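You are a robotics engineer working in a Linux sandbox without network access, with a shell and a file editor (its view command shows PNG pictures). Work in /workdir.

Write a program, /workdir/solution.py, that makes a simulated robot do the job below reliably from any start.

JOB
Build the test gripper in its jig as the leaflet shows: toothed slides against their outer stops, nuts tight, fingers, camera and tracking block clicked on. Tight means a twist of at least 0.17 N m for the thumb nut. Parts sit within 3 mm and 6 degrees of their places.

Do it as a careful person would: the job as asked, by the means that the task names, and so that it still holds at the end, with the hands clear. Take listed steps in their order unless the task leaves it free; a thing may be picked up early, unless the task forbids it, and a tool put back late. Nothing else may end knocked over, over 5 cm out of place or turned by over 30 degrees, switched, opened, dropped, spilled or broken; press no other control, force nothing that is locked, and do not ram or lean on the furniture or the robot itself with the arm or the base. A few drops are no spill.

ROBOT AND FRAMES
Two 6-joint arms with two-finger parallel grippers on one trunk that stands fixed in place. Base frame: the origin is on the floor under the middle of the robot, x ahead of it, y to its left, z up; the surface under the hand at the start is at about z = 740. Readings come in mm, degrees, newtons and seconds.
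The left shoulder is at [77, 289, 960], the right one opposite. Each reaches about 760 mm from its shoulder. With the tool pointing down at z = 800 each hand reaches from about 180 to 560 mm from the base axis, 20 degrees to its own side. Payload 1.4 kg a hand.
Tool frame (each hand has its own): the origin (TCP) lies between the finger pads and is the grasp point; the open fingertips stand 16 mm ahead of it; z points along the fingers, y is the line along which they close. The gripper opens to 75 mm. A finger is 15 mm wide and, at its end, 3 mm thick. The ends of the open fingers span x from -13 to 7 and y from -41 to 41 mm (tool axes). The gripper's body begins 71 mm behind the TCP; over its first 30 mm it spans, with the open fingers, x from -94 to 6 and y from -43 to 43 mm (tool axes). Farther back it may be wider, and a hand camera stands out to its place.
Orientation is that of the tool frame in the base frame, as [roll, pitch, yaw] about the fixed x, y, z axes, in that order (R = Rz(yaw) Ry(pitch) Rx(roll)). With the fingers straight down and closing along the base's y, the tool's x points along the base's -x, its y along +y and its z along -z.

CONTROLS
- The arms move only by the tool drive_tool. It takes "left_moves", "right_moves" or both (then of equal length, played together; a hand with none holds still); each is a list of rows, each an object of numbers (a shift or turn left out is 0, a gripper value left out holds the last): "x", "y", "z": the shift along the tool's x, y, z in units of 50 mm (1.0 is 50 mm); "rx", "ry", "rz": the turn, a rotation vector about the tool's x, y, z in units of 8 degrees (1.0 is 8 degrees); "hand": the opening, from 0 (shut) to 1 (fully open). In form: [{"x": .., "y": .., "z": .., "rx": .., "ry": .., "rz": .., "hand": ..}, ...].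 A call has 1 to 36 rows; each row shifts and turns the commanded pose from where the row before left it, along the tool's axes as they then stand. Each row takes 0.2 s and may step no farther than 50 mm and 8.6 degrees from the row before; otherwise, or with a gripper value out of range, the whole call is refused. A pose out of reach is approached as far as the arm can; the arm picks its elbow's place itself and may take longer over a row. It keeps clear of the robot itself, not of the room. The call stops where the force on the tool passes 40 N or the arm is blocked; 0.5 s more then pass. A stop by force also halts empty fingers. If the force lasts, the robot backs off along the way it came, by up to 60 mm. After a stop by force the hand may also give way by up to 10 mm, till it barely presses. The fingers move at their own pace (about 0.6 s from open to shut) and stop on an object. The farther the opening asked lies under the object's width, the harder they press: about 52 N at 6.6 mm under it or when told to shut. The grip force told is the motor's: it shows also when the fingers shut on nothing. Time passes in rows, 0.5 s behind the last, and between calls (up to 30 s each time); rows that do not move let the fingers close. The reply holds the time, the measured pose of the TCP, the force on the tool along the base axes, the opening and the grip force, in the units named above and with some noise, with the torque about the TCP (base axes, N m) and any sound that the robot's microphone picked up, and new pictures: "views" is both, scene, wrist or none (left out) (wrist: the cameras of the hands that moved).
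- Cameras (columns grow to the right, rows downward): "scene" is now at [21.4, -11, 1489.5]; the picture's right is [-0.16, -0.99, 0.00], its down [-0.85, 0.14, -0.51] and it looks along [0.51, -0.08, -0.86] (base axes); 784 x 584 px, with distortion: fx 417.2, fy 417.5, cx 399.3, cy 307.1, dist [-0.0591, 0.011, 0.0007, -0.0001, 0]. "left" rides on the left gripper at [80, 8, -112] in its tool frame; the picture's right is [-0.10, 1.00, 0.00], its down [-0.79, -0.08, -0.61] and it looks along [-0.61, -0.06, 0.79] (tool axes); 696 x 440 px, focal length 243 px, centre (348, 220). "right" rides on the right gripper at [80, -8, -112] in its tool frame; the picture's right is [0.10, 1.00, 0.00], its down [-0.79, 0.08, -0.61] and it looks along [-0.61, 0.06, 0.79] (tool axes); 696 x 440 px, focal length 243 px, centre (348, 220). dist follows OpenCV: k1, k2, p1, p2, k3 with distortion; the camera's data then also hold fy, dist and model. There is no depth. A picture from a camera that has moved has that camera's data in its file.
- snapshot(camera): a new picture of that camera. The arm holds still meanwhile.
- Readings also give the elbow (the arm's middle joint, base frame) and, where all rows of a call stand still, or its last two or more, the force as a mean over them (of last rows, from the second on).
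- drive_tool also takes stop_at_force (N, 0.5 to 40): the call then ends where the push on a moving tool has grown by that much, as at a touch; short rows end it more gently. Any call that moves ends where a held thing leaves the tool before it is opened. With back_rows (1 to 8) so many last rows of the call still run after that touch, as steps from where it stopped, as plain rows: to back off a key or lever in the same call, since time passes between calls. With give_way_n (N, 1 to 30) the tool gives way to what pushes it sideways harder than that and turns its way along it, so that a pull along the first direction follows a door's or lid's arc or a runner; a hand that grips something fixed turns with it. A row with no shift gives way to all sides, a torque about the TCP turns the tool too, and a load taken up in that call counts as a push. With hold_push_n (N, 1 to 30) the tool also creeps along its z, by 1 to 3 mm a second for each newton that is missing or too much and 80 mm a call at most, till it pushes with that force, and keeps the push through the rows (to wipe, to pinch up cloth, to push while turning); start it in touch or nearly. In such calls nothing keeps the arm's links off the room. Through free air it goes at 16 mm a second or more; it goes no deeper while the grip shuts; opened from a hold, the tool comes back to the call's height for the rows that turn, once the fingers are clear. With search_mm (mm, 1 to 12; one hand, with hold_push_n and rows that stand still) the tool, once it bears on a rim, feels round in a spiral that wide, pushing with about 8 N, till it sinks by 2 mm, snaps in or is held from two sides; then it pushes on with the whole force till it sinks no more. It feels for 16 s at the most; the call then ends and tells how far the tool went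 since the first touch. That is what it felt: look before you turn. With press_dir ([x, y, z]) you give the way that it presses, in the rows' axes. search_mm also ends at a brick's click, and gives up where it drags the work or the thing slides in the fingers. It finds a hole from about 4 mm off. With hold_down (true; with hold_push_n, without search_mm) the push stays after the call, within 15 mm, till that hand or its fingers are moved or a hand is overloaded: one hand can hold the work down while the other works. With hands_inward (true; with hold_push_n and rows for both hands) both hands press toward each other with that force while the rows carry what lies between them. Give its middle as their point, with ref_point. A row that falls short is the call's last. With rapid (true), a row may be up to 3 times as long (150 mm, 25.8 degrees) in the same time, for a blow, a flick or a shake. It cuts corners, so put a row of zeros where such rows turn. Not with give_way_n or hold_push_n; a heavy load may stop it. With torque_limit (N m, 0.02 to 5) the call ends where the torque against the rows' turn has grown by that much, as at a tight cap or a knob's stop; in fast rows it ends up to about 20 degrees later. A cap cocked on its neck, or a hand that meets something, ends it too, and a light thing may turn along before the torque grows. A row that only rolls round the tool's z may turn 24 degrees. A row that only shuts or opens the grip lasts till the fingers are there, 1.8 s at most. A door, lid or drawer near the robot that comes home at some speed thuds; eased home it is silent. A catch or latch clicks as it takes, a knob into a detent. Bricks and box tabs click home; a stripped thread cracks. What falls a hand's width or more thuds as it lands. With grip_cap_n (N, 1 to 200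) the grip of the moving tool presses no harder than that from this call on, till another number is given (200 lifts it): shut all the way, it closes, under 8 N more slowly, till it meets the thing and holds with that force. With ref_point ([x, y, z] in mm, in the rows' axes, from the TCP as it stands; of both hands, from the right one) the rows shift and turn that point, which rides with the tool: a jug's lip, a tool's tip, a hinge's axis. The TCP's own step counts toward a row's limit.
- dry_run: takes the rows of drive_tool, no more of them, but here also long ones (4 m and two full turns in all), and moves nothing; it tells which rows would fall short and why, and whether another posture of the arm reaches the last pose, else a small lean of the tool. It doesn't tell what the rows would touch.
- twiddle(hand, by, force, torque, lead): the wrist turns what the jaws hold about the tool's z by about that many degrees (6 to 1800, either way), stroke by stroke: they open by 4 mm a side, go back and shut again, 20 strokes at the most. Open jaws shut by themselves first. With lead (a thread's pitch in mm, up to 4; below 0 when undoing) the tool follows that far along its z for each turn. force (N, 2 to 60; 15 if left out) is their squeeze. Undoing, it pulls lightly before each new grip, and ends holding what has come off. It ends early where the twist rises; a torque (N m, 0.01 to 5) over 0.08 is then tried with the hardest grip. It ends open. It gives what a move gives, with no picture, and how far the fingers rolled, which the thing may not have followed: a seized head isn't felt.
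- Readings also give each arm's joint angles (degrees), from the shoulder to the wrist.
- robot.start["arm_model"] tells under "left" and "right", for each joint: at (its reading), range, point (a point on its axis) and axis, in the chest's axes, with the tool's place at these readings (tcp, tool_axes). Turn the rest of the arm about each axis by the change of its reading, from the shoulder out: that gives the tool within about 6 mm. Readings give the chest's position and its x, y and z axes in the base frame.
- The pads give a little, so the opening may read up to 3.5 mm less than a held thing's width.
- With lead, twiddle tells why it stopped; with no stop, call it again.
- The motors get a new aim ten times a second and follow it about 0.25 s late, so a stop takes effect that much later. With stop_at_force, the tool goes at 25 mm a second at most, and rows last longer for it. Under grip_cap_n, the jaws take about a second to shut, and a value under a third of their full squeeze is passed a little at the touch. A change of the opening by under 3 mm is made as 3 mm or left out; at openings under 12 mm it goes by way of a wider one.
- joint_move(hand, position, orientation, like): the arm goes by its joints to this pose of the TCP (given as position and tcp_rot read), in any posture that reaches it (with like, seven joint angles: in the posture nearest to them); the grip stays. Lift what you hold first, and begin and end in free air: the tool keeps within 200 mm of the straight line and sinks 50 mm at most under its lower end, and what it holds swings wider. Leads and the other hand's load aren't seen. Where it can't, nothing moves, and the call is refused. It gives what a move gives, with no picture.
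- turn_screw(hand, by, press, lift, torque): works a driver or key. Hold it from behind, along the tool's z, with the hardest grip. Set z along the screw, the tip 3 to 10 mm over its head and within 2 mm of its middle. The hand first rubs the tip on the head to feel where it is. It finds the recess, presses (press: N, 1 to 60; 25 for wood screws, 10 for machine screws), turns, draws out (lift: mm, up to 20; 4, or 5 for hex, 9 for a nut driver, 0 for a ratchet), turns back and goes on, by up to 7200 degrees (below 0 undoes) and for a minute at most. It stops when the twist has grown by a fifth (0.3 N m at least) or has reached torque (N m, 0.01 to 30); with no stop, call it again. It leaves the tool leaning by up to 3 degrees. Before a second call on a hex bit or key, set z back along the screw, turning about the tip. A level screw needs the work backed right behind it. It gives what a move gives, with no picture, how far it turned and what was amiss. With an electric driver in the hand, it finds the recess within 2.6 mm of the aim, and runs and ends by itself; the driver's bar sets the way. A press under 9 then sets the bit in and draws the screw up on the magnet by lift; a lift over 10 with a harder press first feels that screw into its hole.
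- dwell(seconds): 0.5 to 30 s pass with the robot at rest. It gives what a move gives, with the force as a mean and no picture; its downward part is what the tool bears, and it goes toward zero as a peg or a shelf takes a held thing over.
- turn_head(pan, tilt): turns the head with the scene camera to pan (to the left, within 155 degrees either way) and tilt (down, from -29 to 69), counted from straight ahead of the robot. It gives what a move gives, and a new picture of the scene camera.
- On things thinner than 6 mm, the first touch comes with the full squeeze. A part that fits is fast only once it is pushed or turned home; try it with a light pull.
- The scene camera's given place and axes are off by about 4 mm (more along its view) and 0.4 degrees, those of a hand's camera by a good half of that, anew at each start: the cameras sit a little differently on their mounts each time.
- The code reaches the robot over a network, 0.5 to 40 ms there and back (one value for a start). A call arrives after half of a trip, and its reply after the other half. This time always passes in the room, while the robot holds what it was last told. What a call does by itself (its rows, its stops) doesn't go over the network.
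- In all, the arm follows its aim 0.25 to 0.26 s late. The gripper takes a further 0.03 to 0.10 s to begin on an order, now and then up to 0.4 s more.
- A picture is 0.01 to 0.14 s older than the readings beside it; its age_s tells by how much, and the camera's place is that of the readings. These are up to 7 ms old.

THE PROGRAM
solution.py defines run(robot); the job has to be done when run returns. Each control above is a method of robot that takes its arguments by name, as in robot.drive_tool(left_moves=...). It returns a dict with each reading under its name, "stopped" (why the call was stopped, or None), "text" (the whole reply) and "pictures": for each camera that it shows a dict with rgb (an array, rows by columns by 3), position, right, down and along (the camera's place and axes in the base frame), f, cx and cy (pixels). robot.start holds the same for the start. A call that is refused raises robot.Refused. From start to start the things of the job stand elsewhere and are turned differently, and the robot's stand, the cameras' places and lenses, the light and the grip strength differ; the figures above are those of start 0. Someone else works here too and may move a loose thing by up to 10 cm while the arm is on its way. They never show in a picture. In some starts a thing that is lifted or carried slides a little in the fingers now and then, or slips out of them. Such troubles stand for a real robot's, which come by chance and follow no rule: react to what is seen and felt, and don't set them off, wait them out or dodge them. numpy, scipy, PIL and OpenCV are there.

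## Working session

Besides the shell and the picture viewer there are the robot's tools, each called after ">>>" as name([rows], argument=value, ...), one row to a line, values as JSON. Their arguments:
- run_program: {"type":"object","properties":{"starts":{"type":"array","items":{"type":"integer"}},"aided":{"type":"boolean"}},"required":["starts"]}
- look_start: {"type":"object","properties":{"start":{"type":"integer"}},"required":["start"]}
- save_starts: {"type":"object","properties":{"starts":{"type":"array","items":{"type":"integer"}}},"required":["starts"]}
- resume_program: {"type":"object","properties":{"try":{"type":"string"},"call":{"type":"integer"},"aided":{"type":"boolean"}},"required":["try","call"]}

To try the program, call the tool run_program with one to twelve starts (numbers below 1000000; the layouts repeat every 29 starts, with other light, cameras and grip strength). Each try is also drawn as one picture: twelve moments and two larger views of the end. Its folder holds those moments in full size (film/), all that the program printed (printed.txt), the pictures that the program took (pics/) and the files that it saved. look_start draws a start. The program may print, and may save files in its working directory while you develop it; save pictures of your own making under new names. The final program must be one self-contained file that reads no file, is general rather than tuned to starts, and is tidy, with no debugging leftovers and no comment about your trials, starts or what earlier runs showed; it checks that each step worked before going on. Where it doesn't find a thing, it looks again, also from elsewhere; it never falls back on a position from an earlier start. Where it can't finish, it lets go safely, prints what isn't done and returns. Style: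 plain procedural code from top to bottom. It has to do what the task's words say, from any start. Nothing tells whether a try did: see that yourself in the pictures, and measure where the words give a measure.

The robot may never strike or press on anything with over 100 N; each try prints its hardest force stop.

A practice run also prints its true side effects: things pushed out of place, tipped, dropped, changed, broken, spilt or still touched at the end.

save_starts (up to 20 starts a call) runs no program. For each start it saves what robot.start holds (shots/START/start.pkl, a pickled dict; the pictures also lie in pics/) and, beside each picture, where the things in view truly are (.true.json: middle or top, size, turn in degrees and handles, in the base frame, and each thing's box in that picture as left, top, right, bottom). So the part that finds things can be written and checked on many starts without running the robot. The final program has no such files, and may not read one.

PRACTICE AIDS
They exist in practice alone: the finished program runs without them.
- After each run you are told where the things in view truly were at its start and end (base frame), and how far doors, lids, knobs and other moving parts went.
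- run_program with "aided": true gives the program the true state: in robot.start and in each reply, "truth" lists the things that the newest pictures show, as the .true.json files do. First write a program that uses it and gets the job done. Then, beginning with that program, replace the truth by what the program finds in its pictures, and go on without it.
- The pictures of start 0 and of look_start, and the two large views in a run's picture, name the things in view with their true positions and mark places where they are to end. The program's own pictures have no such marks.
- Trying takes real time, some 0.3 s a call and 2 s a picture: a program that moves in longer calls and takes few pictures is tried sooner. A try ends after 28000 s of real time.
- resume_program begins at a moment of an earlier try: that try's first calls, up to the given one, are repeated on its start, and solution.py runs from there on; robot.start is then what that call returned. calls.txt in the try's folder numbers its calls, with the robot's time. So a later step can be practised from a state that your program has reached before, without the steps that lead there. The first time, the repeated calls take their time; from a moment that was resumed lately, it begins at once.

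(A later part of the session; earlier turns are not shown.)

```bash
cd /workdir && cat src/i_look.py src/c_kit.py
```

```text
# ---------------------------------------------------------------------------
# Looking: choosing where a hand camera goes, and keeping the list of things up to date
# ---------------------------------------------------------------------------

SIGHT_TURNS = np.array([rz(azimuth) @ ry(90 + slope) @ rz(roll) for azimuth in range(0, 360, 15)
                        for slope in (12, 24, 38, 52, 66, 80) for roll in range(0, 360, 20)])


def snapshot(camera):
    return dict(make_view(call("snapshot", camera=camera)["pictures"][camera]), camera=camera)


def play_of(thing):
    """The covariance by which a thing may have slid since it was last seen. Between the jaws it sinks and swings."""
    if not is_held(thing) or "play" in thing:
        return doubt_about(thing, np.eye(4), thing.get("play", np.zeros(6)))
    sinking = np.r_[place_of(thing["parent"])[2, :3] * [3, 0, 3], 0, 0, 0]
    A = adjoint(inverse(thing["pose"]) @ shift(z=6))
    return A @ (variance([1, 0.3, 1, 0.5, 6, 0.5]) + np.outer(sinking, sinking)) @ A.T


def measure(view, thing):
    """Takes in where a picture shows a thing. Returns True if it is there, False if not, None if it can't be told."""
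    fit, play = fit_located(view, thing["shape"], located(thing)), play_of(thing)
    enough = enough_of(thing["kind"])

    def is_good(fit):
        return fit and fit["met"] > enough and fit["surprise"] < 35

    thing["met"] = fit["met"] if fit else 0.0
    if not fit:
        return None
    slid = fit_located(view, thing["shape"], located(thing), play) if play.any() else None
    if (is_good(slid) and slid["met"] > fit["met"] + 0.05 + 0.014 * length(slid["twist"])
            and likelihood(slid, play) > likelihood(slid) + 2):
        say('   SLID',thing['kind'],slid['twist'],round(fit['met'],2),round(slid['met'],2))
        WORLD["cov"][thing["slot"], thing["slot"]] += play
        fit, thing["met"] = slid, slid["met"]
    if is_good(fit):
        take_in(fit)
        return True
    fill, shown = colour_fill(view, thing["kind"], place_of(thing))
    return False if shown > 0.5 and (fit["met"] < enough - 0.12 or fill < 0.25) else None


def look(camera):
    """A new picture, in which the known things are measured. Loose parts that are plainly gone are forgotten.
    A false fit spoils those that follow it, so where some fail, they are made again in another order."""
    view = snapshot(camera)
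    back = inverse(camera_located(view)[0])
    ahead = []
    for thing in THINGS:
        seen = apply(back, middle_of(thing))
        thing.update(seen=None, range=length(seen))
        near = camera == "scene" or thing["range"] < 250 + 2 * thing["shape"]["reach"]
        if near and seen[2] > 0 and thing["kind"] not in ("table", "leaflet"):
            ahead.append(thing)
    before, passes = belief(), []
    for order in (lambda thing: (thing["kind"] != "housing", -thing["shape"]["reach"]),
                  lambda thing: (not is_loose(thing), thing["range"])):
        believe(*before)
        results = [(thing, measure(view, thing)) for thing in sorted(ahead, key=order)]
        passes.append((sum(thing["met"] for thing in ahead), results, belief()))
        if camera == "scene" or all(seen or not thing["met"] for thing, seen in results):
            break
    _, results, best = max(passes, key=lambda outcome: outcome[0])
    DEV['ms']=[f"{t['kind'][:4]}{'' if r else '?' if r is None else '!'}{t['met']*100:.0f}" for t,r in results if t['met'] and (camera!='scene' or not r)]+[str([round(p[0],2) for p in passes])]*(len(passes)>1)
    believe(*best)
    for thing, seen in results:
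        thing["seen"] = seen
        if seen is False:
            lose(thing)
    return view


def go_and_look(hand, target, cost, distances=(130, 165, 200, 240, 290)):
    """Looks at a point from the free viewpoint of least cost(sight directions, distances, joint readings)."""
    mount = CAMERA_MOUNT[hand] @ from_twist(ARMS[hand]["errors"][MOUNT])
    eyes = np.vstack([shift(*target) @ SIGHT_TURNS @ shift(z=-distance) for distance in distances])
    eyes, tools = np.vstack([eyes, eyes]), np.vstack([eyes @ rx(-aside) @ inverse(mount) for aside in (14, 27)])
    q = joints_for(hand, tools) - ARMS[hand]["errors"][ZERO]
    usable = np.flatnonzero(joint_room(q) > 6)
    usable = usable[apply(tools[usable], HAND_CORNERS)[..., 2].min(1) > TABLE + 35]
    usable = usable[trunk_room(hand, q[usable]) > 5]
    around, tries = surroundings(hand), 0
    sight_lines = eyes[:, None, :3, 3] + np.linspace(0, 0.75, 6)[:, None] * (target - eyes[:, None, :3, 3])
    for body, T in around[1][bool(held_by(OTHER[hand])):]:
        usable = usable[least_distances(body, T, apply(tools[usable], HAND_CORNERS)) > 40]
        usable = usable[least_distances(body, T, sight_lines[usable]) > 5]
    eyes, tools, q = eyes[usable], tools[usable], q[usable]
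    costs = cost(eyes[:, :3, 2], np.linalg.norm(eyes[:, :3, 3] - target, axis=1), q)
    for i in np.argsort(costs + 0.05 * np.abs(q - ARMS[hand]["q"]).max(1))[:600]:
        reading = readings_for(hand, tools[i])
        short_of_it = np.array([[0, 0, length(eyes[i][:3, 3] - target) - 30]])
        if (joint_room(reading) > 3 and room_at(hand, reading, around, None, 25.0) > 20
                and not hidden(short_of_it, seen_from(eyes[i], thing_shapes() + around[1]), 4.0)[0]):
            path, tries = free_path(hand, reading, None), tries + 1
            if path:
                move(hand, path, TRAVEL)
                return look(hand)
            if tries > 5:
                break
    raise Trouble(f"the {hand} camera found no place to look from")


def sight_cost(azimuth, slope, distance=150):
    """Prefers to look along an azimuth, sloping down so far, from about a distance."""
    way = (rz(azimuth) @ ry(slope))[:3, 0]
    return lambda sights, distances, q: angle_between(sights, way) + 0.2 * np.abs(distances - distance)


def hand_for(point):
    return "left" if point[1] > 0 else "right"


def bearing(hand, point):
    return heading(point - shoulder(hand))


def find_workplace():
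    """Finds the table, the leaflet, the jig with the housing, and the rack in the head camera's picture."""
    view = snapshot("scene")
    THINGS.clear()

    def settle(thing):
        fit = fit_located(view, thing["shape"], located(thing))
        if not fit or fit["met"] < 0.22:
            raise Trouble(f"the {thing['kind']} was not found")
        thing["pose"] = thing["pose"] @ from_twist(fit["twist"] * [1, 1, 0, 0, 0, 1])

    settle(add_thing("table", shift(630, 0, TABLE), [25, 60, 0.01, 0.01, 0.01, 0.7]))
    settle(find_fixture(view, "leaflet", 130))
    jig = find_fixture(view, "jig", 30)
    WORLD["housing"] = add_thing("housing", np.eye(4), [0.5, 0.5, 0.1, 0.1, 0.1, 0.5], jig)
    WORLD["built"] = dict(housing=WORLD["housing"])
    for thing in (WORLD["housing"], jig):
        if not measure(view, thing):
            raise Trouble(f"the {thing['kind']} was not found")
    rack = find_fixture(view, "rack", 30)
    if not measure(view, rack):
        settle(rack)
    note_clutter(view)


def measure_mount(view):
    """Takes in where a hand camera sits, from the open jaws in its picture."""
    T, rates = relative(camera_located(view), located(view["camera"]))
    fit = fit_edges(view, OPEN_JAWS, T, rates @ WORLD["cov"] @ rates.T, [])
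    if not fit or fit["met"] < 0.5:
        return False
    take_in(dict(fit, rates=rates, floor=variance([0.2, 0.2, 0.4, 0.3, 0.3, 0.3])))
    return True


def calibrate(hand):
    """Learns an arm's reading errors by looking at the housing from postures that differ widely."""
    target, postures, mounted = middle_of(WORLD["housing"]), [], measure_mount(snapshot(hand))

    def cost(sights, distances, q):
        novelty = np.min([np.linalg.norm(q - other, axis=1) for other in postures], 0) if postures else 0
        return angle_between(sights, -UP) * (0.2 if postures else 1) - novelty + 3 * np.maximum(20 - joint_room(q), 0)

    for attempt in range(12):
        view = go_and_look(hand, target, cost, (170, 210) if postures else (260 + 10 * attempt,))
        mounted = mounted or measure_mount(view)
        if WORLD["housing"]["seen"]:
            postures.append(ARMS[hand]["q"])
        if len(postures) == 6 and mounted:
            return park(hand)
    raise Trouble(f"the {hand} camera does not see the housing where it should be")


def note_clutter(view):
    """Keeps the arms off whatever stands on the table and is not known."""
    patches, WORLD["clutter"] = strays(view), []
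    for patch in patches:
        feet = np.vstack([on_level(view, patch["pixels"], TABLE + z)[:, :2] for z in (8, 0.3 * np.sqrt(patch["area"]))])
        corners = cv2.boxPoints(cv2.minAreaRect(feet.astype(np.float32))).astype(float)
        height = min(75.0, 20 + 1.2 * np.sqrt(patch["area"]))
        body = shape(prism(corners[ConvexHull(corners).vertices] - patch["place"][:2], 0, height))
        WORLD["clutter"].append((body, shift(*patch["place"][:2], TABLE)))
    return patches


def identify(view, places):
    """Recognises the patches that a hand camera sees whole and from near, close to one of the places."""
    eye = camera_located(view)[0][:3, 3]
    covered = cv2.dilate((colours(view) == HIDDEN).astype(np.uint8), np.ones((3, 3), np.uint8))
    tried = []
    while True:
        patch = next((patch for patch in strays(view) if patch["area"] > 200 and length(patch["place"] - eye) < 300
                      and any(length(patch["place"] - place) < 45 for place in places)
                      and all(length(patch["place"] - place) > 3 for place in tried)
                      and in_picture(view, patch["pixels"], 2).all()
                      and covered[patch["pixels"][:, 1], patch["pixels"][:, 0]].mean() < 0.02), None)
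        if patch is None:
            return
        tried.append(patch["place"])
        thing = recognise(view, patch)
        if thing and not measure(view, thing):
            forget(thing)


def examine(place, attempt, slope=62):
    """Looks at a place from above, from another side with each attempt."""
    hand = hand_for(place)
    park(OTHER[hand])
    return go_and_look(hand, place, sight_cost(bearing(hand, place) + (0, 60, -60)[attempt % 3], slope, 190))


def take_stock(patience=2):
    """Compares the head camera's picture with what is known, and has so many close looks at each thing that is not."""
    for hand in HANDS:
        park(hand)
    scene = look("scene")
    WORLD["picture"] = scene["rgb"]
    while True:
        places = [patch["place"] for patch in note_clutter(scene)]
        WORLD["examined"] = [old for old in WORLD["examined"] if any(length(old - place) < 20 for place in places)]
        looks = [(sum(length(place - old) < 20 for old in WORLD["examined"]), place) for place in places]
        looks = [(count, place) for count, place in looks if count < patience]
        if not looks:
            return
        count, place = min(looks, key=lambda pair: (hand_for(pair[1]), pair[0], pair[1][1]))
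        WORLD["examined"].append(place)
        with contextlib.suppress(Trouble):
            identify(examine(place, count), places)


def find_fallen(kind, attempt):
    """Seeks a part that may lie anyhow on the work or on another thing: two views choose its pose, a third tests it."""
    for hand in HANDS:
        park(hand)
    for place in changed_places(look("scene"), kind)[:2]:
        fits = [dict(place=T, score=0) for T in shift(*place) @ tumbled_poses(kind)]
        for side, spread in enumerate(([6, 6, 6, 9, 9, 9], [3, 3, 3, 5, 5, 5])):
            view = examine(place, attempt + side, 48)
            pairs = [(old["score"], fit_guess(view, kind, old["place"], spread)) for old in fits]
            fits = [dict(fit, score=score + fit["merit"] + colour_fill(view, kind, fit["place"])[0] / 2
                         - tone_error(view, kind, fit["pose"])) for score, fit in pairs if fit]
            fits = sorted(fits, key=lambda fit: -fit["score"])[:20]
            say('  fallen',place,[(round(f['met'],2),round(f['score'],2),f['place'][:3,2].round(1)) for f in fits[:4]])
        if fits:
            thing = add_part(fits[0], [3, 3, 3, 5, 5, 5])
            if measure(view, thing) and examine(middle_of(thing), attempt + 2, 48) and thing["seen"]:
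                say('  FOUND fallen',middle_of(thing),thing['met'],DEV['last'].get('truth') and [t for t in DEV['last']['truth']][:0])
                return
            forget(thing)


def find_card():
    """The card stands in the rack, where the head camera can't tell it from its holder."""
    card = add_thing("card", place_of(things_of("rack")[0]) @ CARD_IN_RACK, [1.5, 1.5, 0.7, 3, 3, 2])
    place, hand = middle_of(card), hand_for(middle_of(card))
    park(OTHER[hand])
    for turn in (-40, 40, 0):
        go_and_look(hand, place, sight_cost(turn, 45))
        if card["seen"] is not None:
            return
    forget(card)


def find_bore(pinion):
    """The teeth leave three ways open in which the pinion's square bore may lie; a look into it tells which."""
    for attempt in range(3):
        place, up = middle_of(pinion), place_of(pinion)[:3, 2]
        hand = hand_for(place)
        park(OTHER[hand])
        view = go_and_look(hand, place, lambda sights, distances, q: (
            np.abs(wrap(angle_between(sights, up), 180)) + 0.2 * np.abs(distances - 130 - 35 * attempt)))
        T = inverse(camera_located(view)[0]) @ place_of(pinion)
        x, y = np.meshgrid(*[np.linspace(-6, 6, 61)] * 2)
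        face = lifted(np.c_[x.ravel(), y.ravel()], 18.5 if T[:3, 2] @ T[:3, 3] < 0 else 0.5)
        light = sample(view["smooth"], project(view, apply(T, face))).mean(-1).reshape(x.shape)
        along_y, along_x = np.gradient(np.log(light + 15))
        slopes = (along_x + 1j * along_y)[np.hypot(x, y) < 5.3]
        squareness = np.average(np.exp(4j * np.angle(slopes)), weights=np.abs(slopes) ** 1.5 + 1e-9)
        say('  bore',pinion['seen'],abs(squareness),np.degrees(np.angle(squareness)) / 4)
        if pinion["seen"] and abs(squareness) > 0.3:
            pinion["pose"] = pinion["pose"] @ rz(30 * round(np.degrees(np.angle(squareness)) / 120))
            return


# ---------------------------------------------------------------------------
# The kit: each part in its own frame (z up from its foot), its colours, grips and seats
# The housing's frame has x along it to the right and y away from the robot, at the table's level.
# ---------------------------------------------------------------------------

TABLE = 740.0
PLAIN, GREY, BLUE, YELLOW, ORANGE, GREEN, HIDDEN = range(7)
X_AXIS, Y_AXIS, Z_AXIS = np.eye(3)
UNDERSIDE = rx(180)
MARKER = np.array([[0, 0, 0, 0, 0, 0], [0, 0, 1, 1, 1, 0], [0, 1, 1, 0, 1, 0],
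                   [0, 0, 1, 0, 1, 0], [0, 0, 1, 1, 0, 0], [0, 0, 0, 0, 0, 0]])


def jig_shape():
    screws = round_mark(79.3, 33.9, 8, 6.5) + round_mark(79.3, -33.9, 8, 6.5)
    return shape(box(-90.6, 90.6, -45.1, 45.1, 0, 6, 6.5, 0.5) + box(-50, 50, -28.5, 28.5, 6, 17, 3, 0.5)
                 + twice(screws + box(62.8, 78.3, -8, 8, 6, 28.3)))


def cross_plate(z0, z1, bevel):
    """The outline that housing, deck and cover share."""
    return box(-50, 50, -27, 27, z0, z1, 4.5, bevel) + box(-10, 10, -48, 48, z0, z1, 6.4, bevel)


def housing_shape():
    return shape(cross_plate(28.3, 34, 0.5) + box(-84, 84, -14, 14, 28.3, 34, 4.4, 0.5)
                 + box(-45, 45, -23.6, 23.6, 6, 28.3) + twice(rod(0, 38, 5.9, 34, 72, 0.8))
                 + rod(-70, 0, 7.8, 34, 44, 0.6) + square(70, 0, 10, 34, 44, 0, 0.6)
                 + mark(rectangle(-10.8, 30.8, -11.7, 11.7), 34) + mark(rectangle(-27.9, -24.7, -20.7, 20.7), 34))


def rack_shape():
    return shape(box(-85, 85, -26.6, 26.6, 0, 5, 5.4, 0.5) + box(-62.3, -48.2, -25, 25, 5, 14.2, 2, 0.5)
                 + square(-1, 0, 8, 5, 14.1, 0, 0.5) + square(52.5, 0, 8, 5, 14.1, 0, 0.5)
                 + twice(round_mark(76, 0, 8, 5.5)))


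def leaflet_shape():
    sheet = moved(rx(69), box(-210, 210, 0, 297, -3, 0))
    stand = convex([(x, y, z) for x in (-210, 210) for y, z in ((4, 0), (190, 0), (108, 272))])
    return shape(sheet, sheet + stand + box(-210, 210, -16, 4, 0, 8))


def servo_shape():
    outline = rectangle(-10, 30, -11, 11)
    return shape(prism(outline, 0, 34, 2.2) + rod(0, 0, 8, 34, 39) + post(0, 0, 6, 39, 52, 1.2)
                 + band(outline, 7.7, 2.2) + band(outline, 26, 2.2))


def card_shape():
    return shape(box(-0.75, 0.75, -20, 20, 0, 28) + box(-4, 4, -15, 15, 26.5, 35))


def deck_shape():
    rib = rectangle(16.8, 46.4, 8, 9.8)
    marks = mark(rectangle(-46.4, 46.4, -22.3, 22.3), 23.6) + round_mark(0, 0, 9, 16)
    walls = box(46.4, 50, -24, 24, 16, 24) + box(-47, 47, 22.3, 27, 16, 24) + prism(rib, 16, 23.8)
    holes = round_mark(0, 38, 6.5, 23.6) + moved(UNDERSIDE, round_mark(0, 38, 6.5, -0.3))
    hollow = moved(UNDERSIDE, mark(rectangle(-33, 33, -21.5, 21.5), -0.3))
    return shape(cross_plate(0, 23.9, 0.35) + marks + hollow + twice(holes + mark(rib, 23.7)),
                 box(-50, 50, -27, 27, 0, 16, 4.5) + twice(walls + box(-10, 10, 22.3, 48, 0, 24, 6.4)))


def pinion_shape():
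    tooth = prism([(9.2, -1.45), (12, -1.4), (14, -0.6), (14, 0.6), (12, 1.4), (9.2, 1.45)], 0, 7.2)
    teeth = [piece for k in range(12) for piece in moved(rz(30 * k), tooth)]
    return shape(rod(0, 0, 19.4, 0, 7.2) + rod(0, 0, 14, 7.2, 19.1, 0.85) + teeth + square_mark(0, 0, 7.2, 18)
                 + moved(UNDERSIDE, square_mark(0, 0, 7.2, -1)))


def slide_shape():
    tooth = prism([(-2.36, -14.3), (2.36, -14.3), (0.8, -10.35), (-0.8, -10.35)], 0, 7.6)
    teeth = [piece for k in range(6) for piece in moved(shift(-16.1 - 2 * np.pi * k), tooth)]
    return shape(box(-8.1, 7.9, -22, 6, 0, 7.6) + box(-50.1, -8.1, -22, -14.3, 0, 7.6) + teeth
                 + box(-7.1, 7, -6, 6, 7.6, 13.4, 0, 0.3) + post(0, 0, 9.9, 13.4, 25.6, 1.2))


def cover_shape():
    holes = twice(mark(rectangle(13, 45.9, -6.5, 6.5), 0) + round_mark(0, 38, 6.6, 0))
    return shape(cross_plate(0, 4.1, 0.35) + rod(0, 0, 22.7, 4.1, 15, 0.35) + round_mark(0, 0, 14.9, 14.8)
                 + moved(shift(z=3.9), holes) + moved(UNDERSIDE, holes))


def nut_shape():
    return shape(rod(0, 0, 14.3, 0, 6.3, 0.4) + rod(0, 0, 25, 6.3, 16, 0.5) + round_mark(0, 0, 6.3, 15.7)
                 + moved(UNDERSIDE, round_mark(0, 0, 6.3, -0.3)))


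def block_shape():
    return shape(square(0, 0, 24, 0, 23.6, 1.6, 0.6) + square_mark(0, 0, 16.8, 23.6))


def camera_shape():
    return shape(square(0, 0, 24, 0, 23, 2.7, 0.8) + rod(0, 0, 14.9, 23, 29.6, 0.2)
                 + moved(UNDERSIDE, square_mark(0, 0, 12.2, -0.4)))


def finger_shape():
    profiles = [rectangle(-9.1, 9.1, 0, 15.7), [(-9.1, 15.7), (9.1, 15.7), (-5, 34.2), (-13.1, 34.2)],
                [(-13.1, 34.2), (-5, 34.2), (-5, 53.2), (-5.8, 54), (-12.3, 54), (-13.1, 53.2)]]
    return shape([piece for profile in profiles for piece in moved(rx(90), prism(profile, -8, 8))]
                 + moved(UNDERSIDE, square_mark(0, 0, 11.4, -0.3)))


def tip_shape():
    return shape(box(-7, 7, -11, 11, 0, 18, 2.4, 0.4) + moved(UNDERSIDE, mark(rectangle(-4.5, 4.5, -8.5, 8.5), -0.2)))


def spots(tone, points, normal=UP):
    """Places on a part that look dark (tone 0) or light (tone 1): rows of point, normal and tone."""
    return np.array([[*point, *normal, tone] for point in points], float)


def ring(radius, z, count=8):
    return rz(np.arange(count) * 360 / count)[:, :3, 0] * radius + [0, 0, z]


def cube_faces(z):
    steps = (-7, -2.5, 2.5, 7)
    return np.vstack([spots(1, [12 * n + a * cross(UP, n) + (z + b) * UP for a in steps for b in steps], n)
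                      for n in ring(1, 0, 4)])


def hole_tones(z, inside, outside, normal):
    return np.vstack([spots(0, ring(inside, z), normal), spots(1, ring(outside, z), normal)])


def marker_tones():
    cells = [spots(MARKER[i, j], [(2.8 * j - 7, 7 - 2.8 * i, 23.6)]) for i in range(6) for j in range(6)]
    return np.vstack(cells + [spots(1, ring(10.2, 23.6, 4)), cube_faces(12), hole_tones(0, 2, 9, -UP)])


def camera_tones():
    lens = [spots(0, [7.5 * n + [0, 0, 26.5]], n) for n in ring(1, 0)]
    return np.vstack(lens + [spots(0, ring(6, 29.6)), cube_faces(12), hole_tones(0, 3, 9, -UP)])


def flat_grips(points, *widths, cost=0):
    """Grips (point, closing axis, width, cost) across x, y and z; a width of None leaves that axis out."""
    return [(point, axis, width, cost) for point in points for axis, width in zip(np.eye(3), widths) if width]


def round_grips(z, diameter, count, cost=0):
    return [((0, 0, z), axis, diameter, cost) for axis in ring(1, 0, 2 * count)[:count]]


def and_higher(grips):
    """The grips with copies higher up, which keep the corner of a leaning fingertip off what lies below."""
    return [(point + rise * UP, axis, width, cost + rise / 2) for point, axis, width, cost in grips for rise in (0, 2, 4)]


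# A kind: its shape, colours (the main one first), how many turns about z look alike, the spots that tell its faces apart, and its grips.
# Some may roll between the jaws, some are as likely to lie as to stand, and two have faint edges, being of nearly the
# table's colour.
KINDS = {
    "table": dict(shape=shape(box(-360, 360, -650, 650, -25, 0)), colours=[PLAIN], turns=2),
    "jig": dict(shape=jig_shape(), colours=[GREY], turns=2),
    "housing": dict(shape=housing_shape(), colours=[GREY], turns=1),
    "rack": dict(shape=rack_shape(), colours=[GREY], turns=1),
    "leaflet": dict(shape=leaflet_shape(), colours=[GREY, BLUE, ORANGE, GREEN], turns=1),
    "servo": dict(shape=servo_shape(), colours=[GREY, ORANGE], turns=1,
                  grips=flat_grips([(10, 0, 26)], 40, 22) + flat_grips([(10, 0, 30)], 40, 22, cost=3)),
    "card": dict(shape=card_shape(), colours=[GREEN, GREY, YELLOW], turns=2,
                 grips=flat_grips([(0, 0, 31)], 8, 30) + flat_grips([(-2, 0, 35), (0, 0, 35), (2, 0, 35)], None, 30, cost=6)),
    "deck": dict(shape=deck_shape(), colours=[BLUE], turns=2,
                 grips=flat_grips([(0, -38, 15), (0, 38, 15)], 20) + flat_grips([(-28, 0, 15), (28, 0, 15)], None, 54)),
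    "pinion": dict(shape=pinion_shape(), colours=[YELLOW], turns=4, rolls=True,
                   tones=np.vstack([hole_tones(19.1, 2, 6, UP), hole_tones(0, 2, 7, -UP)]),
                   grips=and_higher(flat_grips([(0, 0, 14.5)], 14, 14)) + round_grips(3.6, 28, 6, 3)
                   + flat_grips([(0, 0, 9.5)], None, None, 19)),
    "slide": dict(shape=slide_shape(), colours=[YELLOW], turns=1,
                  grips=and_higher(flat_grips([(0, 0, 21)], 9.9, 9.9)) + flat_grips([(0, -14, 3.8)], 16, None, 7.6)
                  + flat_grips([(-25, -17, 3.8)], None, 11.6, 7.6)),
    "cover": dict(shape=cover_shape(), colours=[GREY], turns=2, rolls=True,
                  grips=and_higher(round_grips(11, 22.7, 6)) + flat_grips([(0, -38, 2), (0, 38, 2)], 20, None, 4.1)),
    "nut": dict(shape=nut_shape(), colours=[YELLOW], turns=24,
                tones=np.vstack([hole_tones(16, 1, 8, UP), hole_tones(0, 1, 5.5, -UP)]),
                grips=round_grips(11.5, 25, 12) + flat_grips([(0, 0, 8)], None, None, 16)),
    "block": dict(shape=block_shape(), colours=[GREY], turns=1, tones=marker_tones(), faint=True,
                  grips=flat_grips([(0, 0, 13)], 24, 24, 23.6) + flat_grips([(0, 0, 19.5)], 24, 24, cost=8)),
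    "camera": dict(shape=camera_shape(), colours=[GREY], turns=4, tones=camera_tones(), lies=True, faint=True,
                   grips=flat_grips([(0, 0, 12.5)], 24, 24) + flat_grips([(0, 0, 19)], 24, 24, cost=8)),
    "finger": dict(shape=finger_shape(), colours=[BLUE], turns=1, lies=True,
                   grips=flat_grips([(-9, 0, 44)], 8.1, 16) + flat_grips([(0, 0, 8.5)], 18.2, 16)
                   + flat_grips([(-9, -3, 44), (-9, 3, 44)], 8.1, cost=4) + flat_grips([(0, -3, 8.5), (0, 3, 8.5)], 18.2, cost=4)
                   + flat_grips([(-7.5, -3, 27), (-7.5, 3, 27)], None, None, 54, cost=8)),
    "tip": dict(shape=tip_shape(), colours=[ORANGE], turns=2, tones=hole_tones(0, 1.5, 6, -UP),
                grips=flat_grips([(0, 0, 10)], 14, 22, 18)),
}

CARD_IN_RACK = shift(-55.3, 0, 5)


def leaflet_step(label, kind, on, seat, entry, free=0, drop=0, snaps=False):
    """A part with its seat on an earlier one. Then, as heights over the seat: where it first meets the work, to where
    it goes in freely, and from where it may be let go. Last, whether it has to snap on."""
    return dict(label=label, kind=kind, on=on, seat=seat, entry=entry, free=free, drop=drop, snaps=snaps)


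STEPS = [
    leaflet_step("servo", "servo", "housing", shift(0, 0, 11), 23, drop=10),
    leaflet_step("driver card", "card", "housing", shift(-26.3, 0, 10), 24, drop=5),
    leaflet_step("guide deck", "deck", "housing", shift(0, 0, 34.8), 37),
    leaflet_step("pinion", "pinion", "housing", shift(0, 0, 51), 12, drop=3),
    leaflet_step("left slide", "slide", "housing", rz(180) @ shift(38.3, 0, 51.3), 8, drop=2),
    leaflet_step("right slide", "slide", "housing", shift(38.3, 0, 51.3), 8, drop=2),
    leaflet_step("cover", "cover", "housing", shift(0, 0, 59.8), 12.2),
    leaflet_step("far thumb nut", "nut", "housing", shift(0, 38, 64), 8, free=6),
    leaflet_step("near thumb nut", "nut", "housing", shift(0, -38, 64), 8, free=6),
    leaflet_step("tracking block", "block", "housing", shift(-70, 0, 34), 10, free=4, snaps=True),
    leaflet_step("wrist camera", "camera", "housing", shift(70, 0, 34), 10, free=4, snaps=True),
    leaflet_step("left finger", "finger", "left slide", shift(0, 0, 13.4), 12, free=4, snaps=True),
    leaflet_step("right finger", "finger", "right slide", shift(0, 0, 13.4), 12, free=4, snaps=True),
    leaflet_step("left fingertip", "tip", "left finger", shift(-9, 0, 38.6), 16),
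    leaflet_step("right fingertip", "tip", "right finger", shift(-9, 0, 38.6), 16),
]


def step_named(label):
    return next(step for step in STEPS if step["label"] == label)


def alike(kind):
    """The turns about its z after which a part looks and fits the same."""
    return rz(np.arange(KINDS[kind]["turns"]) * 360 / KINDS[kind]["turns"])


def rights_itself(kind, up, slope):
    """Whether a part that lies with this side up has its weight raised by any tilt of this slope."""
    body = KINDS[kind]["shape"]
    heights = apply(turn_onto(up, UP), body["hull"] - body["balance"]) @ np.vstack([UP, unit(ring(slope, 1, 16))]).T
    return heights.min(0).argmax() == 0


def resting_poses(kind):
    """The ways in which a part can lie on a level top, upright first, with its middle over the origin."""
    if "rests" not in KINDS[kind]:
        body, ups = KINDS[kind]["shape"], [UP]
        faces = ConvexHull(body["hull"] - body["balance"]).equations
        for up in -faces[np.argsort(-faces[:, 3]), :3] if "grips" in KINDS[kind] else []:
            is_new = angle_between(alike(kind)[:, None, :3, :3] @ up, np.array(ups)).min() > 16
            if is_new and rights_itself(kind, up, 0.12):
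                ups.append(up)
        turns = [turn_onto(up, UP) for up in ups]
        KINDS[kind]["rests"] = [shift(*-apply(T, body["centre"])[:2], -apply(T, body["hull"])[:, 2].min()) @ T
                                for T in turns]
    return KINDS[kind]["rests"]


def tumbled_poses(kind):
    """All clearly different turns of a part about its middle, beginning with those in which it can lie."""
    turns = [rz(yaw) @ rest for rest in resting_poses(kind) for yaw in range(0, 360, 24)]
    kept = turns[:1]
    for T in turns + [pose(R) for R in Rotation.random(600, 0).as_matrix()]:
        if turns_between(np.array(kept), T @ alike(kind)).min() > 20:
            kept.append(T)
    return np.array([shift(*-apply(T, KINDS[kind]["shape"]["centre"])) @ T for T in kept])


def steady_poses(kind):
    """The ways of lying that rest on a flat face and are not easily upset."""
    return [rest for rest in resting_poses(kind)
            if np.abs(rest[2, :3]).max() > 0.999 and rights_itself(kind, rest[2, :3], 0.43)]
```

```bash
cd /workdir && cat src/k_work.py; cat x/sab.py; cat src/zz_dev.py
```

```text
# ---------------------------------------------------------------------------
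# Taking hold of a part, setting it down and letting go
# The joints trail their aim by friction. After a run-up they do so alike each time, so it can be allowed for.
# ---------------------------------------------------------------------------

RAKE_PUSH = 5.0


def run_up(hand, near, goal, opening):
    """A joint offset from which every joint comes to near the way it goes on to the goal."""
    q, around = readings_for(hand, near), surroundings(hand)
    back = readings_for(hand, between(near, goal, -1 / gap(near, goal)[0])) - q
    for distance in (15, 25, 35):
        offset = np.where(back > 0, 1, -1) * np.maximum(distance * np.abs(back), 2 * SLACK + 0.3)
        offset = np.clip(q + offset, JOINT_LOW + 1, JOINT_HIGH - 1) - q
        if room_at(hand, q + offset, around, opening, 10.0) > 5:
            break
    return offset


def note_lag(hand, share=0.6):
    arm = ARMS[hand]
    arm["lag"] = share * (arm["q"] - aimed_at(hand)) + (1 - share) * arm.get("lag", 0)


def line_up(hand, near, goal, opening=None):
    """Goes to near on the way to a goal, with a run-up, and notes the lag."""
    q = readings_for(hand, near)
    ARMS[hand]["run-up"] = run_up(hand, near, goal, opening)
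    travel(hand, q + ARMS[hand]["run-up"], opening)
    move(hand, [q], NEAR)
    note_lag(hand, 1)


def close_in(hand, near, goal):
    """Goes back to repeat the run-up, and on through near to the goal."""
    arm, q = ARMS[hand], readings_for(hand, near)
    path = np.vstack([q, q + arm["run-up"], q, straight(hand, near, goal)])
    move(hand, path - arm["lag"], NEAR)


def go_straight(hand, goal, pace=NEAR):
    move(hand, straight(hand, place_of(hand), goal), pace)


def tool_for(thing, T):
    """The pose to ask of a hand so that the part it holds comes to a pose."""
    return T @ inverse(from_twist(ARMS[thing["parent"]]["errors"][JITTER]) @ thing["pose"])


def face(thing, hand, near, goal, opening):
    """Lines a hand up for a part, and makes sure that the part is still there."""
    before = place_of(thing)
    park(OTHER[hand])
    line_up(hand, near, goal, opening)
    look(hand)
    if not thing["seen"]:
        lose(thing)
    if not thing["seen"] or gap(before, place_of(thing))[0] > 6:
        raise Trouble(f"the {thing['kind']} is not where it was")


def note_handling(thing):
    """Keeps the head camera's last picture from before a kind of part is first moved."""
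    WORLD["handled"].setdefault(thing["kind"], WORLD["picture"])


def reach_for(thing, plan):
    """Sets the open jaws round a part."""
    hand, goal = plan["hand"], place_of(thing) @ plan["tool"]
    face(thing, hand, standoff(goal), goal, plan["opening"])
    for allowed in (1.2, 1.6, 2.2, 3.0):
        goal = place_of(thing) @ plan["tool"]
        close_in(hand, standoff(goal), goal)
        note_lag(hand)
        look(hand)
        say('  at grasp: miss',to_twist(inverse(place_of(thing) @ plan["tool"]) @ place_of(hand)),'lag',ARMS[hand]['lag'])
        miss = length((inverse(place_of(thing) @ plan["tool"]) @ place_of(hand))[:3, 3] * [1, 0.7, 1])
        if thing["seen"] is False or miss > 8:
            break
        if miss < allowed:
            return
    raise Trouble(f"the jaws did not get round the {thing['kind']}")


def grip(thing, plan):
    """Shuts the jaws on a part, which they centre and turn square to themselves."""
    hand = plan["hand"]
    note_handling(thing)
    set_jaws(hand, 0)
    say('  width',ARMS[hand]["opening"],plan["width"],DEV['last'][hand+'_grasp_force'])
    excess = ARMS[hand]["opening"] - plan["width"]
    if not -5 < excess < (15 if plan["to"] is None else 2.5):
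        set_jaws(hand, plan["opening"])
        raise Trouble(f"the jaws did not close on the {thing['kind']} as planned")
    hand_over(thing, hand)
    ARMS[hand]["width"] = ARMS[hand]["opening"]
    if excess > 2.5:
        return loosen(thing, place_of(hand), [2, 2, 2, 6, 6, 6])
    frame = thing["pose"] @ plan["grip"]
    pinched = turn_onto(frame[:3, 1], Y_AXIS) @ frame
    pinched[:3, 3] = frame[:3, 3] * [1, 0, 1]
    if gap(frame, pinched)[1] > 5:
        thing["pose"] = pinched @ inverse(plan["grip"])
        loosen(thing, place_of(hand), [2, 0, 2, 0, 5, 0])
    loosen(thing, place_of(hand), [0.3, 3, 0.3, 4, 1, 4])
    hold_to(thing, plan["grip"], pinched, [50, 0.3, 50, 1.1, 50, 1.1])
    if KINDS[thing["kind"]].get("rolls"):
        loosen(thing, place_of(thing), [0, 0, 0, 0, 0, 6])


def check_hold(thing):
    """Looks at the part in the hand; returns whether it has slid."""
    hand, before = thing["parent"], thing["pose"]
    look(hand)
    if ARMS[hand]["opening"] < 1.5:
        forget(thing)
    if held_by(hand) is not thing or ARMS[hand]["opening"] < ARMS[hand]["width"] - 3:
        raise Trouble(f"the {thing['kind']} slipped out of the hand")
    distance, angle = gap(before, thing["pose"])
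    if thing["kind"] == "nut" and angle > 3:
        raise Trouble("the nut has turned in the jaws, and its tilt can't be told from above")
    return distance > 1.5 or angle > 1.5


def pick(thing, plan, shunned):
    """Takes a part and lifts it; a grasp that fails is noted among the shunned."""
    hand = plan["hand"]
    shunned.append(plan["tool"])
    reach_for(thing, plan)
    grip(thing, plan)
    shunned.pop()
    go_straight(hand, shift(z=plan["lift"]) @ place_of(hand))
    check_hold(thing)
    say('  in hand',thing['seen'],to_twist(plan["tool"] @ thing["pose"]),np.sqrt(np.diag(WORLD['cov'])[thing['slot']]))


def let_go(hand, opening, falls=0.0):
    """Opens the jaws, draws them back and looks at what they held, which may fall by so much."""
    thing = held_by(hand)
    if thing:
        hand_over(thing, None)
        thing.pop("play", None)
        thing["pose"] = shift(z=-falls) @ thing["pose"]
        loosen(thing, np.eye(4), [0.7, 0.7, 0.7 + falls / 3, 1.5, 1.5, 1.5])
    set_jaws(hand, opening)
    go_straight(hand, standoff(place_of(hand)))
    look(hand)


def set_down(thing, T, opening):
    """Stands a held part on the table."""
    hand = thing["parent"]
    for _ in range(3):
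        line_up(hand, tool_for(thing, shift(z=15) @ T), tool_for(thing, T))
        if not check_hold(thing):
            break
    close_in(hand, tool_for(thing, shift(z=15) @ T), tool_for(thing, shift(z=-2.5) @ T))
    let_go(hand, opening)
    if not thing["seen"]:
        lose(thing)


def rake(thing, hand, tool, way):
    """Draws a part over the table with the tips of the shut jaws on its top."""
    face(thing, hand, shift(z=20) @ place_of(thing) @ tool, place_of(thing) @ tool, 0)
    note_handling(thing)
    start = place_of(thing) @ tool
    close_in(hand, shift(z=20) @ start, start)
    path = np.vstack([aimed_at(hand), straight(hand, start, shift(*way) @ start) - ARMS[hand]["lag"]])
    pull = RAKE_PUSH * (0.4 * unit(way) - UP)
    aims = [loaded(hand, q, true_frames(hand, q)[6][:3, 3], pull if i else -RAKE_PUSH * UP) for i, q in enumerate(path)]
    lose(thing)
    move(hand, aims[:1] + aims + [path[-1], raised(hand, path[-1], 30)], NEAR / 2)


# ---------------------------------------------------------------------------
# Fitting a part into its seat
# ---------------------------------------------------------------------------

HOVER, DIP = 9.0, 6.0  # how far above the work the run-up ends, and how far into it a first try goes
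SNAP_PUSHES = (14, 18, 22, 27, 32)
PECKS = [(0, 0), (0, 0), (-1.5, 0), (1.5, 0), (0, 1.2), (0, -1.2), (-3, 0), (3, 0), (-1.5, 1.2), (1.5, -1.2),
         (-1.5, -1.2), (1.5, 1.2)]  # along and across the camera's line of sight, along which it judges worst


def seat_of(step, turn=np.eye(4)):
    return place_of(WORLD["built"][step["on"]]) @ step["seat"] @ turn


def miss_of(thing, step):
    """How a part stands as against the nearest of its seats: a shift and a turn in the seat's axes."""
    return min((to_twist(inverse(seat) @ place_of(thing)) for seat in seat_of(step, alike(step["kind"]))),
               key=lambda twist: length(twist[3:]))


def loaded(hand, q, point, force, torque=(0, 0, 0)):
    """The aim with which an arm that is held at q bears on a point with a force and a torque, in base axes."""
    rates = joint_rates(hand, true_frames(hand, q), point)
    torques = np.degrees(rates[:3].T @ force) / 1000 + rates[3:].T @ torque
    return q + torques * (1 / STIFFNESS + np.maximum(ARMS[hand]["errors"][SAG], 0))


def note_touch():
    """The housing has some play in the jig, and the slides have some along their guides."""
    loosen(WORLD["housing"], np.eye(4), [0.15, 0.15, 0.02, 0.03, 0.03, 0.1])
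    for slide in things_of("slide"):
        if slide["parent"] is WORLD["housing"]:
            loosen(slide, place_of(slide), [0.4, 0, 0, 0, 0, 0])


def press(thing, q, force, wiggle=0.0):
    """Bears down on a held part from an aim, wiggling it round and about its axis. The load is taken off again
    within the call, or the arm would count as blocked."""
    hand, point = thing["parent"], place_of(thing)[:3, 3]
    sways = wiggle * rz(np.arange(0, 720, 90) if wiggle else np.zeros(2))[:, :3, 0]
    twists = 0.03 * wiggle * np.sin(np.arange(len(sways)))
    path = [loaded(hand, q, point, sway - force * UP, twist * UP) for sway, twist in zip(sways, twists)]
    steady = loaded(hand, q, point, -force * UP)
    drive(hand, [steady] + path + [steady, q], CARRY)
    note_touch()


def has_snapped(step):
    return step["snaps"] and WORLD["snapped"]


def enter(thing, step, turn, peck):
    """One try at starting a held part into its seat; returns whether it went in."""
    hand, entry = thing["parent"], step["entry"]
    started = (entry + max(entry - DIP, step["free"])) / 2

    def at(height):
        return tool_for(thing, shift(*peck, height) @ seat_of(step, turn))

    for allowed in (0.8, 1.0, 1.3, 2.0, 3.0):
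        close_in(hand, at(entry + HOVER), at(entry + 4))
        note_lag(hand)
        check_hold(thing)
        say('  hover',peck,miss_of(thing,step),ARMS[hand]['lag'])
        if length((place_of(thing) - shift(*peck) @ seat_of(step))[:2, 3]) < allowed:
            break
    path = straight(hand, place_of(hand), at(entry - DIP)) - ARMS[hand]["lag"]
    move(hand, path, NEAR)
    note_touch()
    check_hold(thing)
    say('  dip',miss_of(thing,step))
    if miss_of(thing, step)[2] > started:
        press(thing, path[-1], 5 if thing["shape"]["reach"] < 45 else 3, 1.5)
        check_hold(thing)
        say('  nudged',miss_of(thing,step))
    return miss_of(thing, step)[2] < started or has_snapped(step)


def push_home(thing, step, turn, height):
    """Leads a started part down to a height over its seat and pushes it if need be; returns whether it is home."""
    hand = thing["parent"]
    path = straight(hand, place_of(hand), tool_for(thing, shift(z=height - 1) @ seat_of(step, turn))) - ARMS[hand]["lag"]
    move(hand, path, NEAR)
    for force in (0, 6) + (SNAP_PUSHES if step["snaps"] else (8, 10)):
        if force:
            press(thing, path[-1], force, 1.5 * (force <= 10))
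        check_hold(thing)
        say('  pushed',force,miss_of(thing,step),ARMS[hand]['force'])
        over = miss_of(thing, step)[2] - height
        if WORLD["snapped"] if step["snaps"] else over < (2.5 if force else 1.5):
            return True
        if force > 6 and over > step["free"] + 4:
            break
    return False


def lowest_hold(thing, step, turn, opening):
    """How far over its seat a part has to be let go for the jaws to stay clear of the work."""
    around = thing_shapes()
    for height in np.arange(0, step["drop"], 1.0):
        tool = shift(z=height) @ seat_of(step, turn) @ inverse(thing["pose"])
        if all(clearance(jaw_shapes(tool, width), around, 1.0) > 0.7 for width in (ARMS[thing["parent"]]["opening"], opening)):
            return height
    return step["drop"]


def build_on(thing, step):
    """Notes a part as part of the work."""
    mate = WORLD["built"][step["on"]]
    hand_over(thing, mate)
    thing.pop("play", None)
    seat = min(step["seat"] @ alike(step["kind"]), key=lambda seat: gap(seat, thing["pose"])[1])
    loosen(thing, np.eye(4), [0.2, 0.2, 0.2 + abs(miss_of(thing, step)[2]), 0.3, 0.3, 0.3])
    hold_to(thing, np.eye(4), seat, [0.3, 0.3, 0.3, 0.4, 0.4, 0.7])
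    WORLD["built"][step["label"]] = thing
    note_touch()


def put_in(thing, step, plan):
    """Fits a held part into its seat and lets go of it."""
    hand, turn, jams = thing["parent"], alike(step["kind"])[plan["seat"]], 0
    for _ in range(3):
        near = tool_for(thing, shift(z=step["entry"] + HOVER + 3) @ seat_of(step, turn))
        line_up(hand, near, shift(z=-10) @ near)
        if not check_hold(thing):
            break
    sight = rz(heading((place_of(thing) - place_of(hand) @ CAMERA_MOUNT[hand])[:, 3]))[:2, :2]
    for peck in PECKS:
        if enter(thing, step, turn, sight @ peck):
            if step["kind"] == "nut":
                return let_go(hand, plan["release"])
            height = lowest_hold(thing, step, turn, plan["release"])
            thing["play"] = [0, 0, 3, 0, 0, 0]
            if push_home(thing, step, turn, height):
                if step["snaps"]:
                    build_on(thing, step)
                return let_go(hand, plan["release"], max(0.0, miss_of(thing, step)[2]))
            go_straight(hand, tool_for(thing, shift(z=step["entry"] + HOVER) @ seat_of(step, turn)))
            del thing["play"]
            jams += 1
            if jams == 3:
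                break
    raise Trouble(f"the {step['label']} does not go in")


def snap_on(thing, step, plan):
    """Once a part has been heard to snap on it belongs to the work, whatever comes after, and is never pulled at."""
    WORLD["snapped"] = False
    try:
        put_in(thing, step, plan)
    finally:
        if WORLD["snapped"] and step["label"] not in WORLD["built"]:
            forget(thing)
            THINGS.append(thing)
            build_on(thing, step)


_put_in=put_in
def put_in(thing,step,plan):
    rng=DEV.setdefault('rng',np.random.default_rng(int(WORLD['picture'].sum())))
    done=DEV.setdefault('sab',set())
    if step['label'] not in done and rng.random()<SAB.get(step['kind'],0.5):
        done.add(step['label']); hand=thing['parent']; turn=alike(step['kind'])[plan['seat']]
        for _ in range(20):
            off=rng.uniform(-1,1,2)*[25,40]; near=tool_for(thing,shift(*off,step['entry']+rng.uniform(12,45))@seat_of(step,turn))
            q=readings_for(hand,near)
            if joint_room(q)>5 and room_at(hand,q,surroundings(hand),min(75,ARMS[hand]['opening']+14),10)>6:
                travel(hand,q); set_jaws(hand,min(75,ARMS[hand]['opening']+14)); forget(thing); say('SABOTAGE',step['label'],off)
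                raise Trouble('SABOTAGE '+step['label'])
    done.add(step['label'])
    return _put_in(thing,step,plan)
SAB=dict(servo=0.3,card=0.3,deck=0.3)
_run=run
def run(robot):
    try: _run(robot)
    except Exception: say(traceback.format_exc())
    say('END')
# ======== development harness (not part of the final program) ========
import builtins, pickle, time, os, sys, traceback
np.set_printoptions(suppress=True,precision=2,linewidth=200,legacy='1.25')
DEV=dict(n=0,out=None,views=0,log=[],t0=time.time(),time=0,keep=False)
def say(*a):
    if DEV['out'] is None: DEV['out']=open('out.txt','w')
    builtins.print(f"[{DEV['n']} t{DEV['time']:.0f} r{time.time()-DEV['t0']:.0f}]",*a,file=DEV['out'],flush=True)
_call=call
def call(control,driven=(),**k):
    r=_call(control,driven,**k); DEV['n']+=1; DEV['time']=r.get('time',DEV['time'])
    if r.get('truth') is not None: DEV['truth']=r['truth']
    extra=[l for l in r['text'].split('\n') if l and not l.startswith(('time','left_','right_','chest','head pan','stops so far')) and 'joints allow a turn' not in l]
    if control!='snapshot' and (extra or r['stopped']): say('  TEXT',r['stopped'],extra)
    DEV['last']=r
    return r
def state():
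    return dict(ARMS=ARMS,THINGS=[{k:v for k,v in t.items()} for t in THINGS] and THINGS,WORLD=dict({k:v for k,v in WORLD.items() if k!='robot'},handled={k:(v if k==list(WORLD['handled'])[-1] else None) for k,v in WORLD['handled'].items()}),n=DEV['n'])
class _P(pickle.Pickler):
    def persistent_id(s,o):
        if isinstance(o,dict) and 'probes' in o:
            return next((k for k in KINDS if KINDS[k]['shape'] is o),None)
class _U(pickle.Unpickler):
    def persistent_load(s,k): return KINDS[k]['shape']
def checkpoint(name,**extra):
    _P(open(f'ck_{name}.pkl','wb')).dump(dict(state(),**extra)); say('CHECKPOINT',name,'call',DEV['n'])
def restore(robot,path):
    d=_U(open(path,'rb')).load(); ARMS.clear(); ARMS.update(d['ARMS']); THINGS[:]=d['THINGS']; WORLD.clear(); WORLD.update(d['WORLD'],robot=robot); DEV['n']=d['n']; DEV['last']=robot and robot.start; return d
_look=look
def look(camera):
    before=list(THINGS); v=_look(camera)
    gone=[t['kind'] for t in before if not any(t is u for u in THINGS)]
    say('  look',camera,' '.join(DEV.pop('ms',[])),('GONE '+str(gone)) if gone else '')
    DEV['views']+=1
    S=blockers(v); names=[next((k for k in KINDS if KINDS[k]['shape'] is b),None) for b,T in S]
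    pickle.dump(dict(camera=camera,C=camera_located(v)[0],told=v['told'],f=v['f'],centre=v['centre'],things=[(n,T) for n,(b,T) in zip(names,S) if n],
        hands={h:(place_of(h),ARMS[h]['opening']) for h in HANDS},png=cv2.imencode('.jpg',v['rgb'],[1,96,cv2.IMWRITE_JPEG_SAMPLING_FACTOR,0x111111])[1]),open(f"v{DEV['n']:04d}.pkl",'wb'))
    return v
_recognise=recognise
def recognise(view,patch):
    t0=time.time(); t=_recognise(view,patch)
    say('  recognise',patch['place'].round(),round(patch['area']),patch['colours'],'->',t and (t['kind'],t['pose'][2,:3].round(2)),round(time.time()-t0,1)); return t
def report():
    for h in HANDS: say(h,'\n',ARMS[h]['errors'][:4])
    for t in THINGS: say(t['kind'],middle_of(t).round(1),round(heading(place_of(t)[:3,0]),1),place_of(t)[2,:3])
def rel(thing,step):
    H=WORLD['housing']; T,rates=relative(located(H),located(thing))
    seat=min(step['seat']@alike(step['kind']),key=lambda S:gap(S,T)[1])
    return f"miss {to_twist(inverse(seat)@T)} sd {np.sqrt(np.diag(rates@WORLD['cov']@rates.T))} F {ARMS[thing['parent']]['force'] if is_held(thing) else ''}"
def brief(p):
    T=(p['to'] if p['to'] is not None else place_of(p['thing']))@p['tool']; return f"plan {p['hand']} {'SLANT' if p['to'] is None else 'seat' if p['seat'] is not None else 'regrasp'} cost {float(p['cost']):.1f} w {p['width']} {p['opening']} {p.get('release')} grip {p['grip'][:3,3]} tcp {p['tool'][:3,3]} lean {angle_between(T[:3,2],-UP):.0f} q {readings_for(p['hand'],T).round()}"
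def resync():
    for hand in HANDS:
        T=link_frames(hand,ARMS[hand]['q'])[6]; T[:3,3]=T[:3,3].round(1); e=Rotation.from_matrix(T[:3,:3]).as_euler('xyz',degrees=True).round(1); T[:3,:3]=Rotation.from_euler('xyz',e,degrees=True).as_matrix()
        call('joint_move',[hand],hand=hand,position=T[:3,3].tolist(),orientation=e.tolist()); ARMS[hand]['aim']=T
if '__file__' not in globals() or 'solution' in __file__:
    def print(*a): say('PRINT',*a)
```

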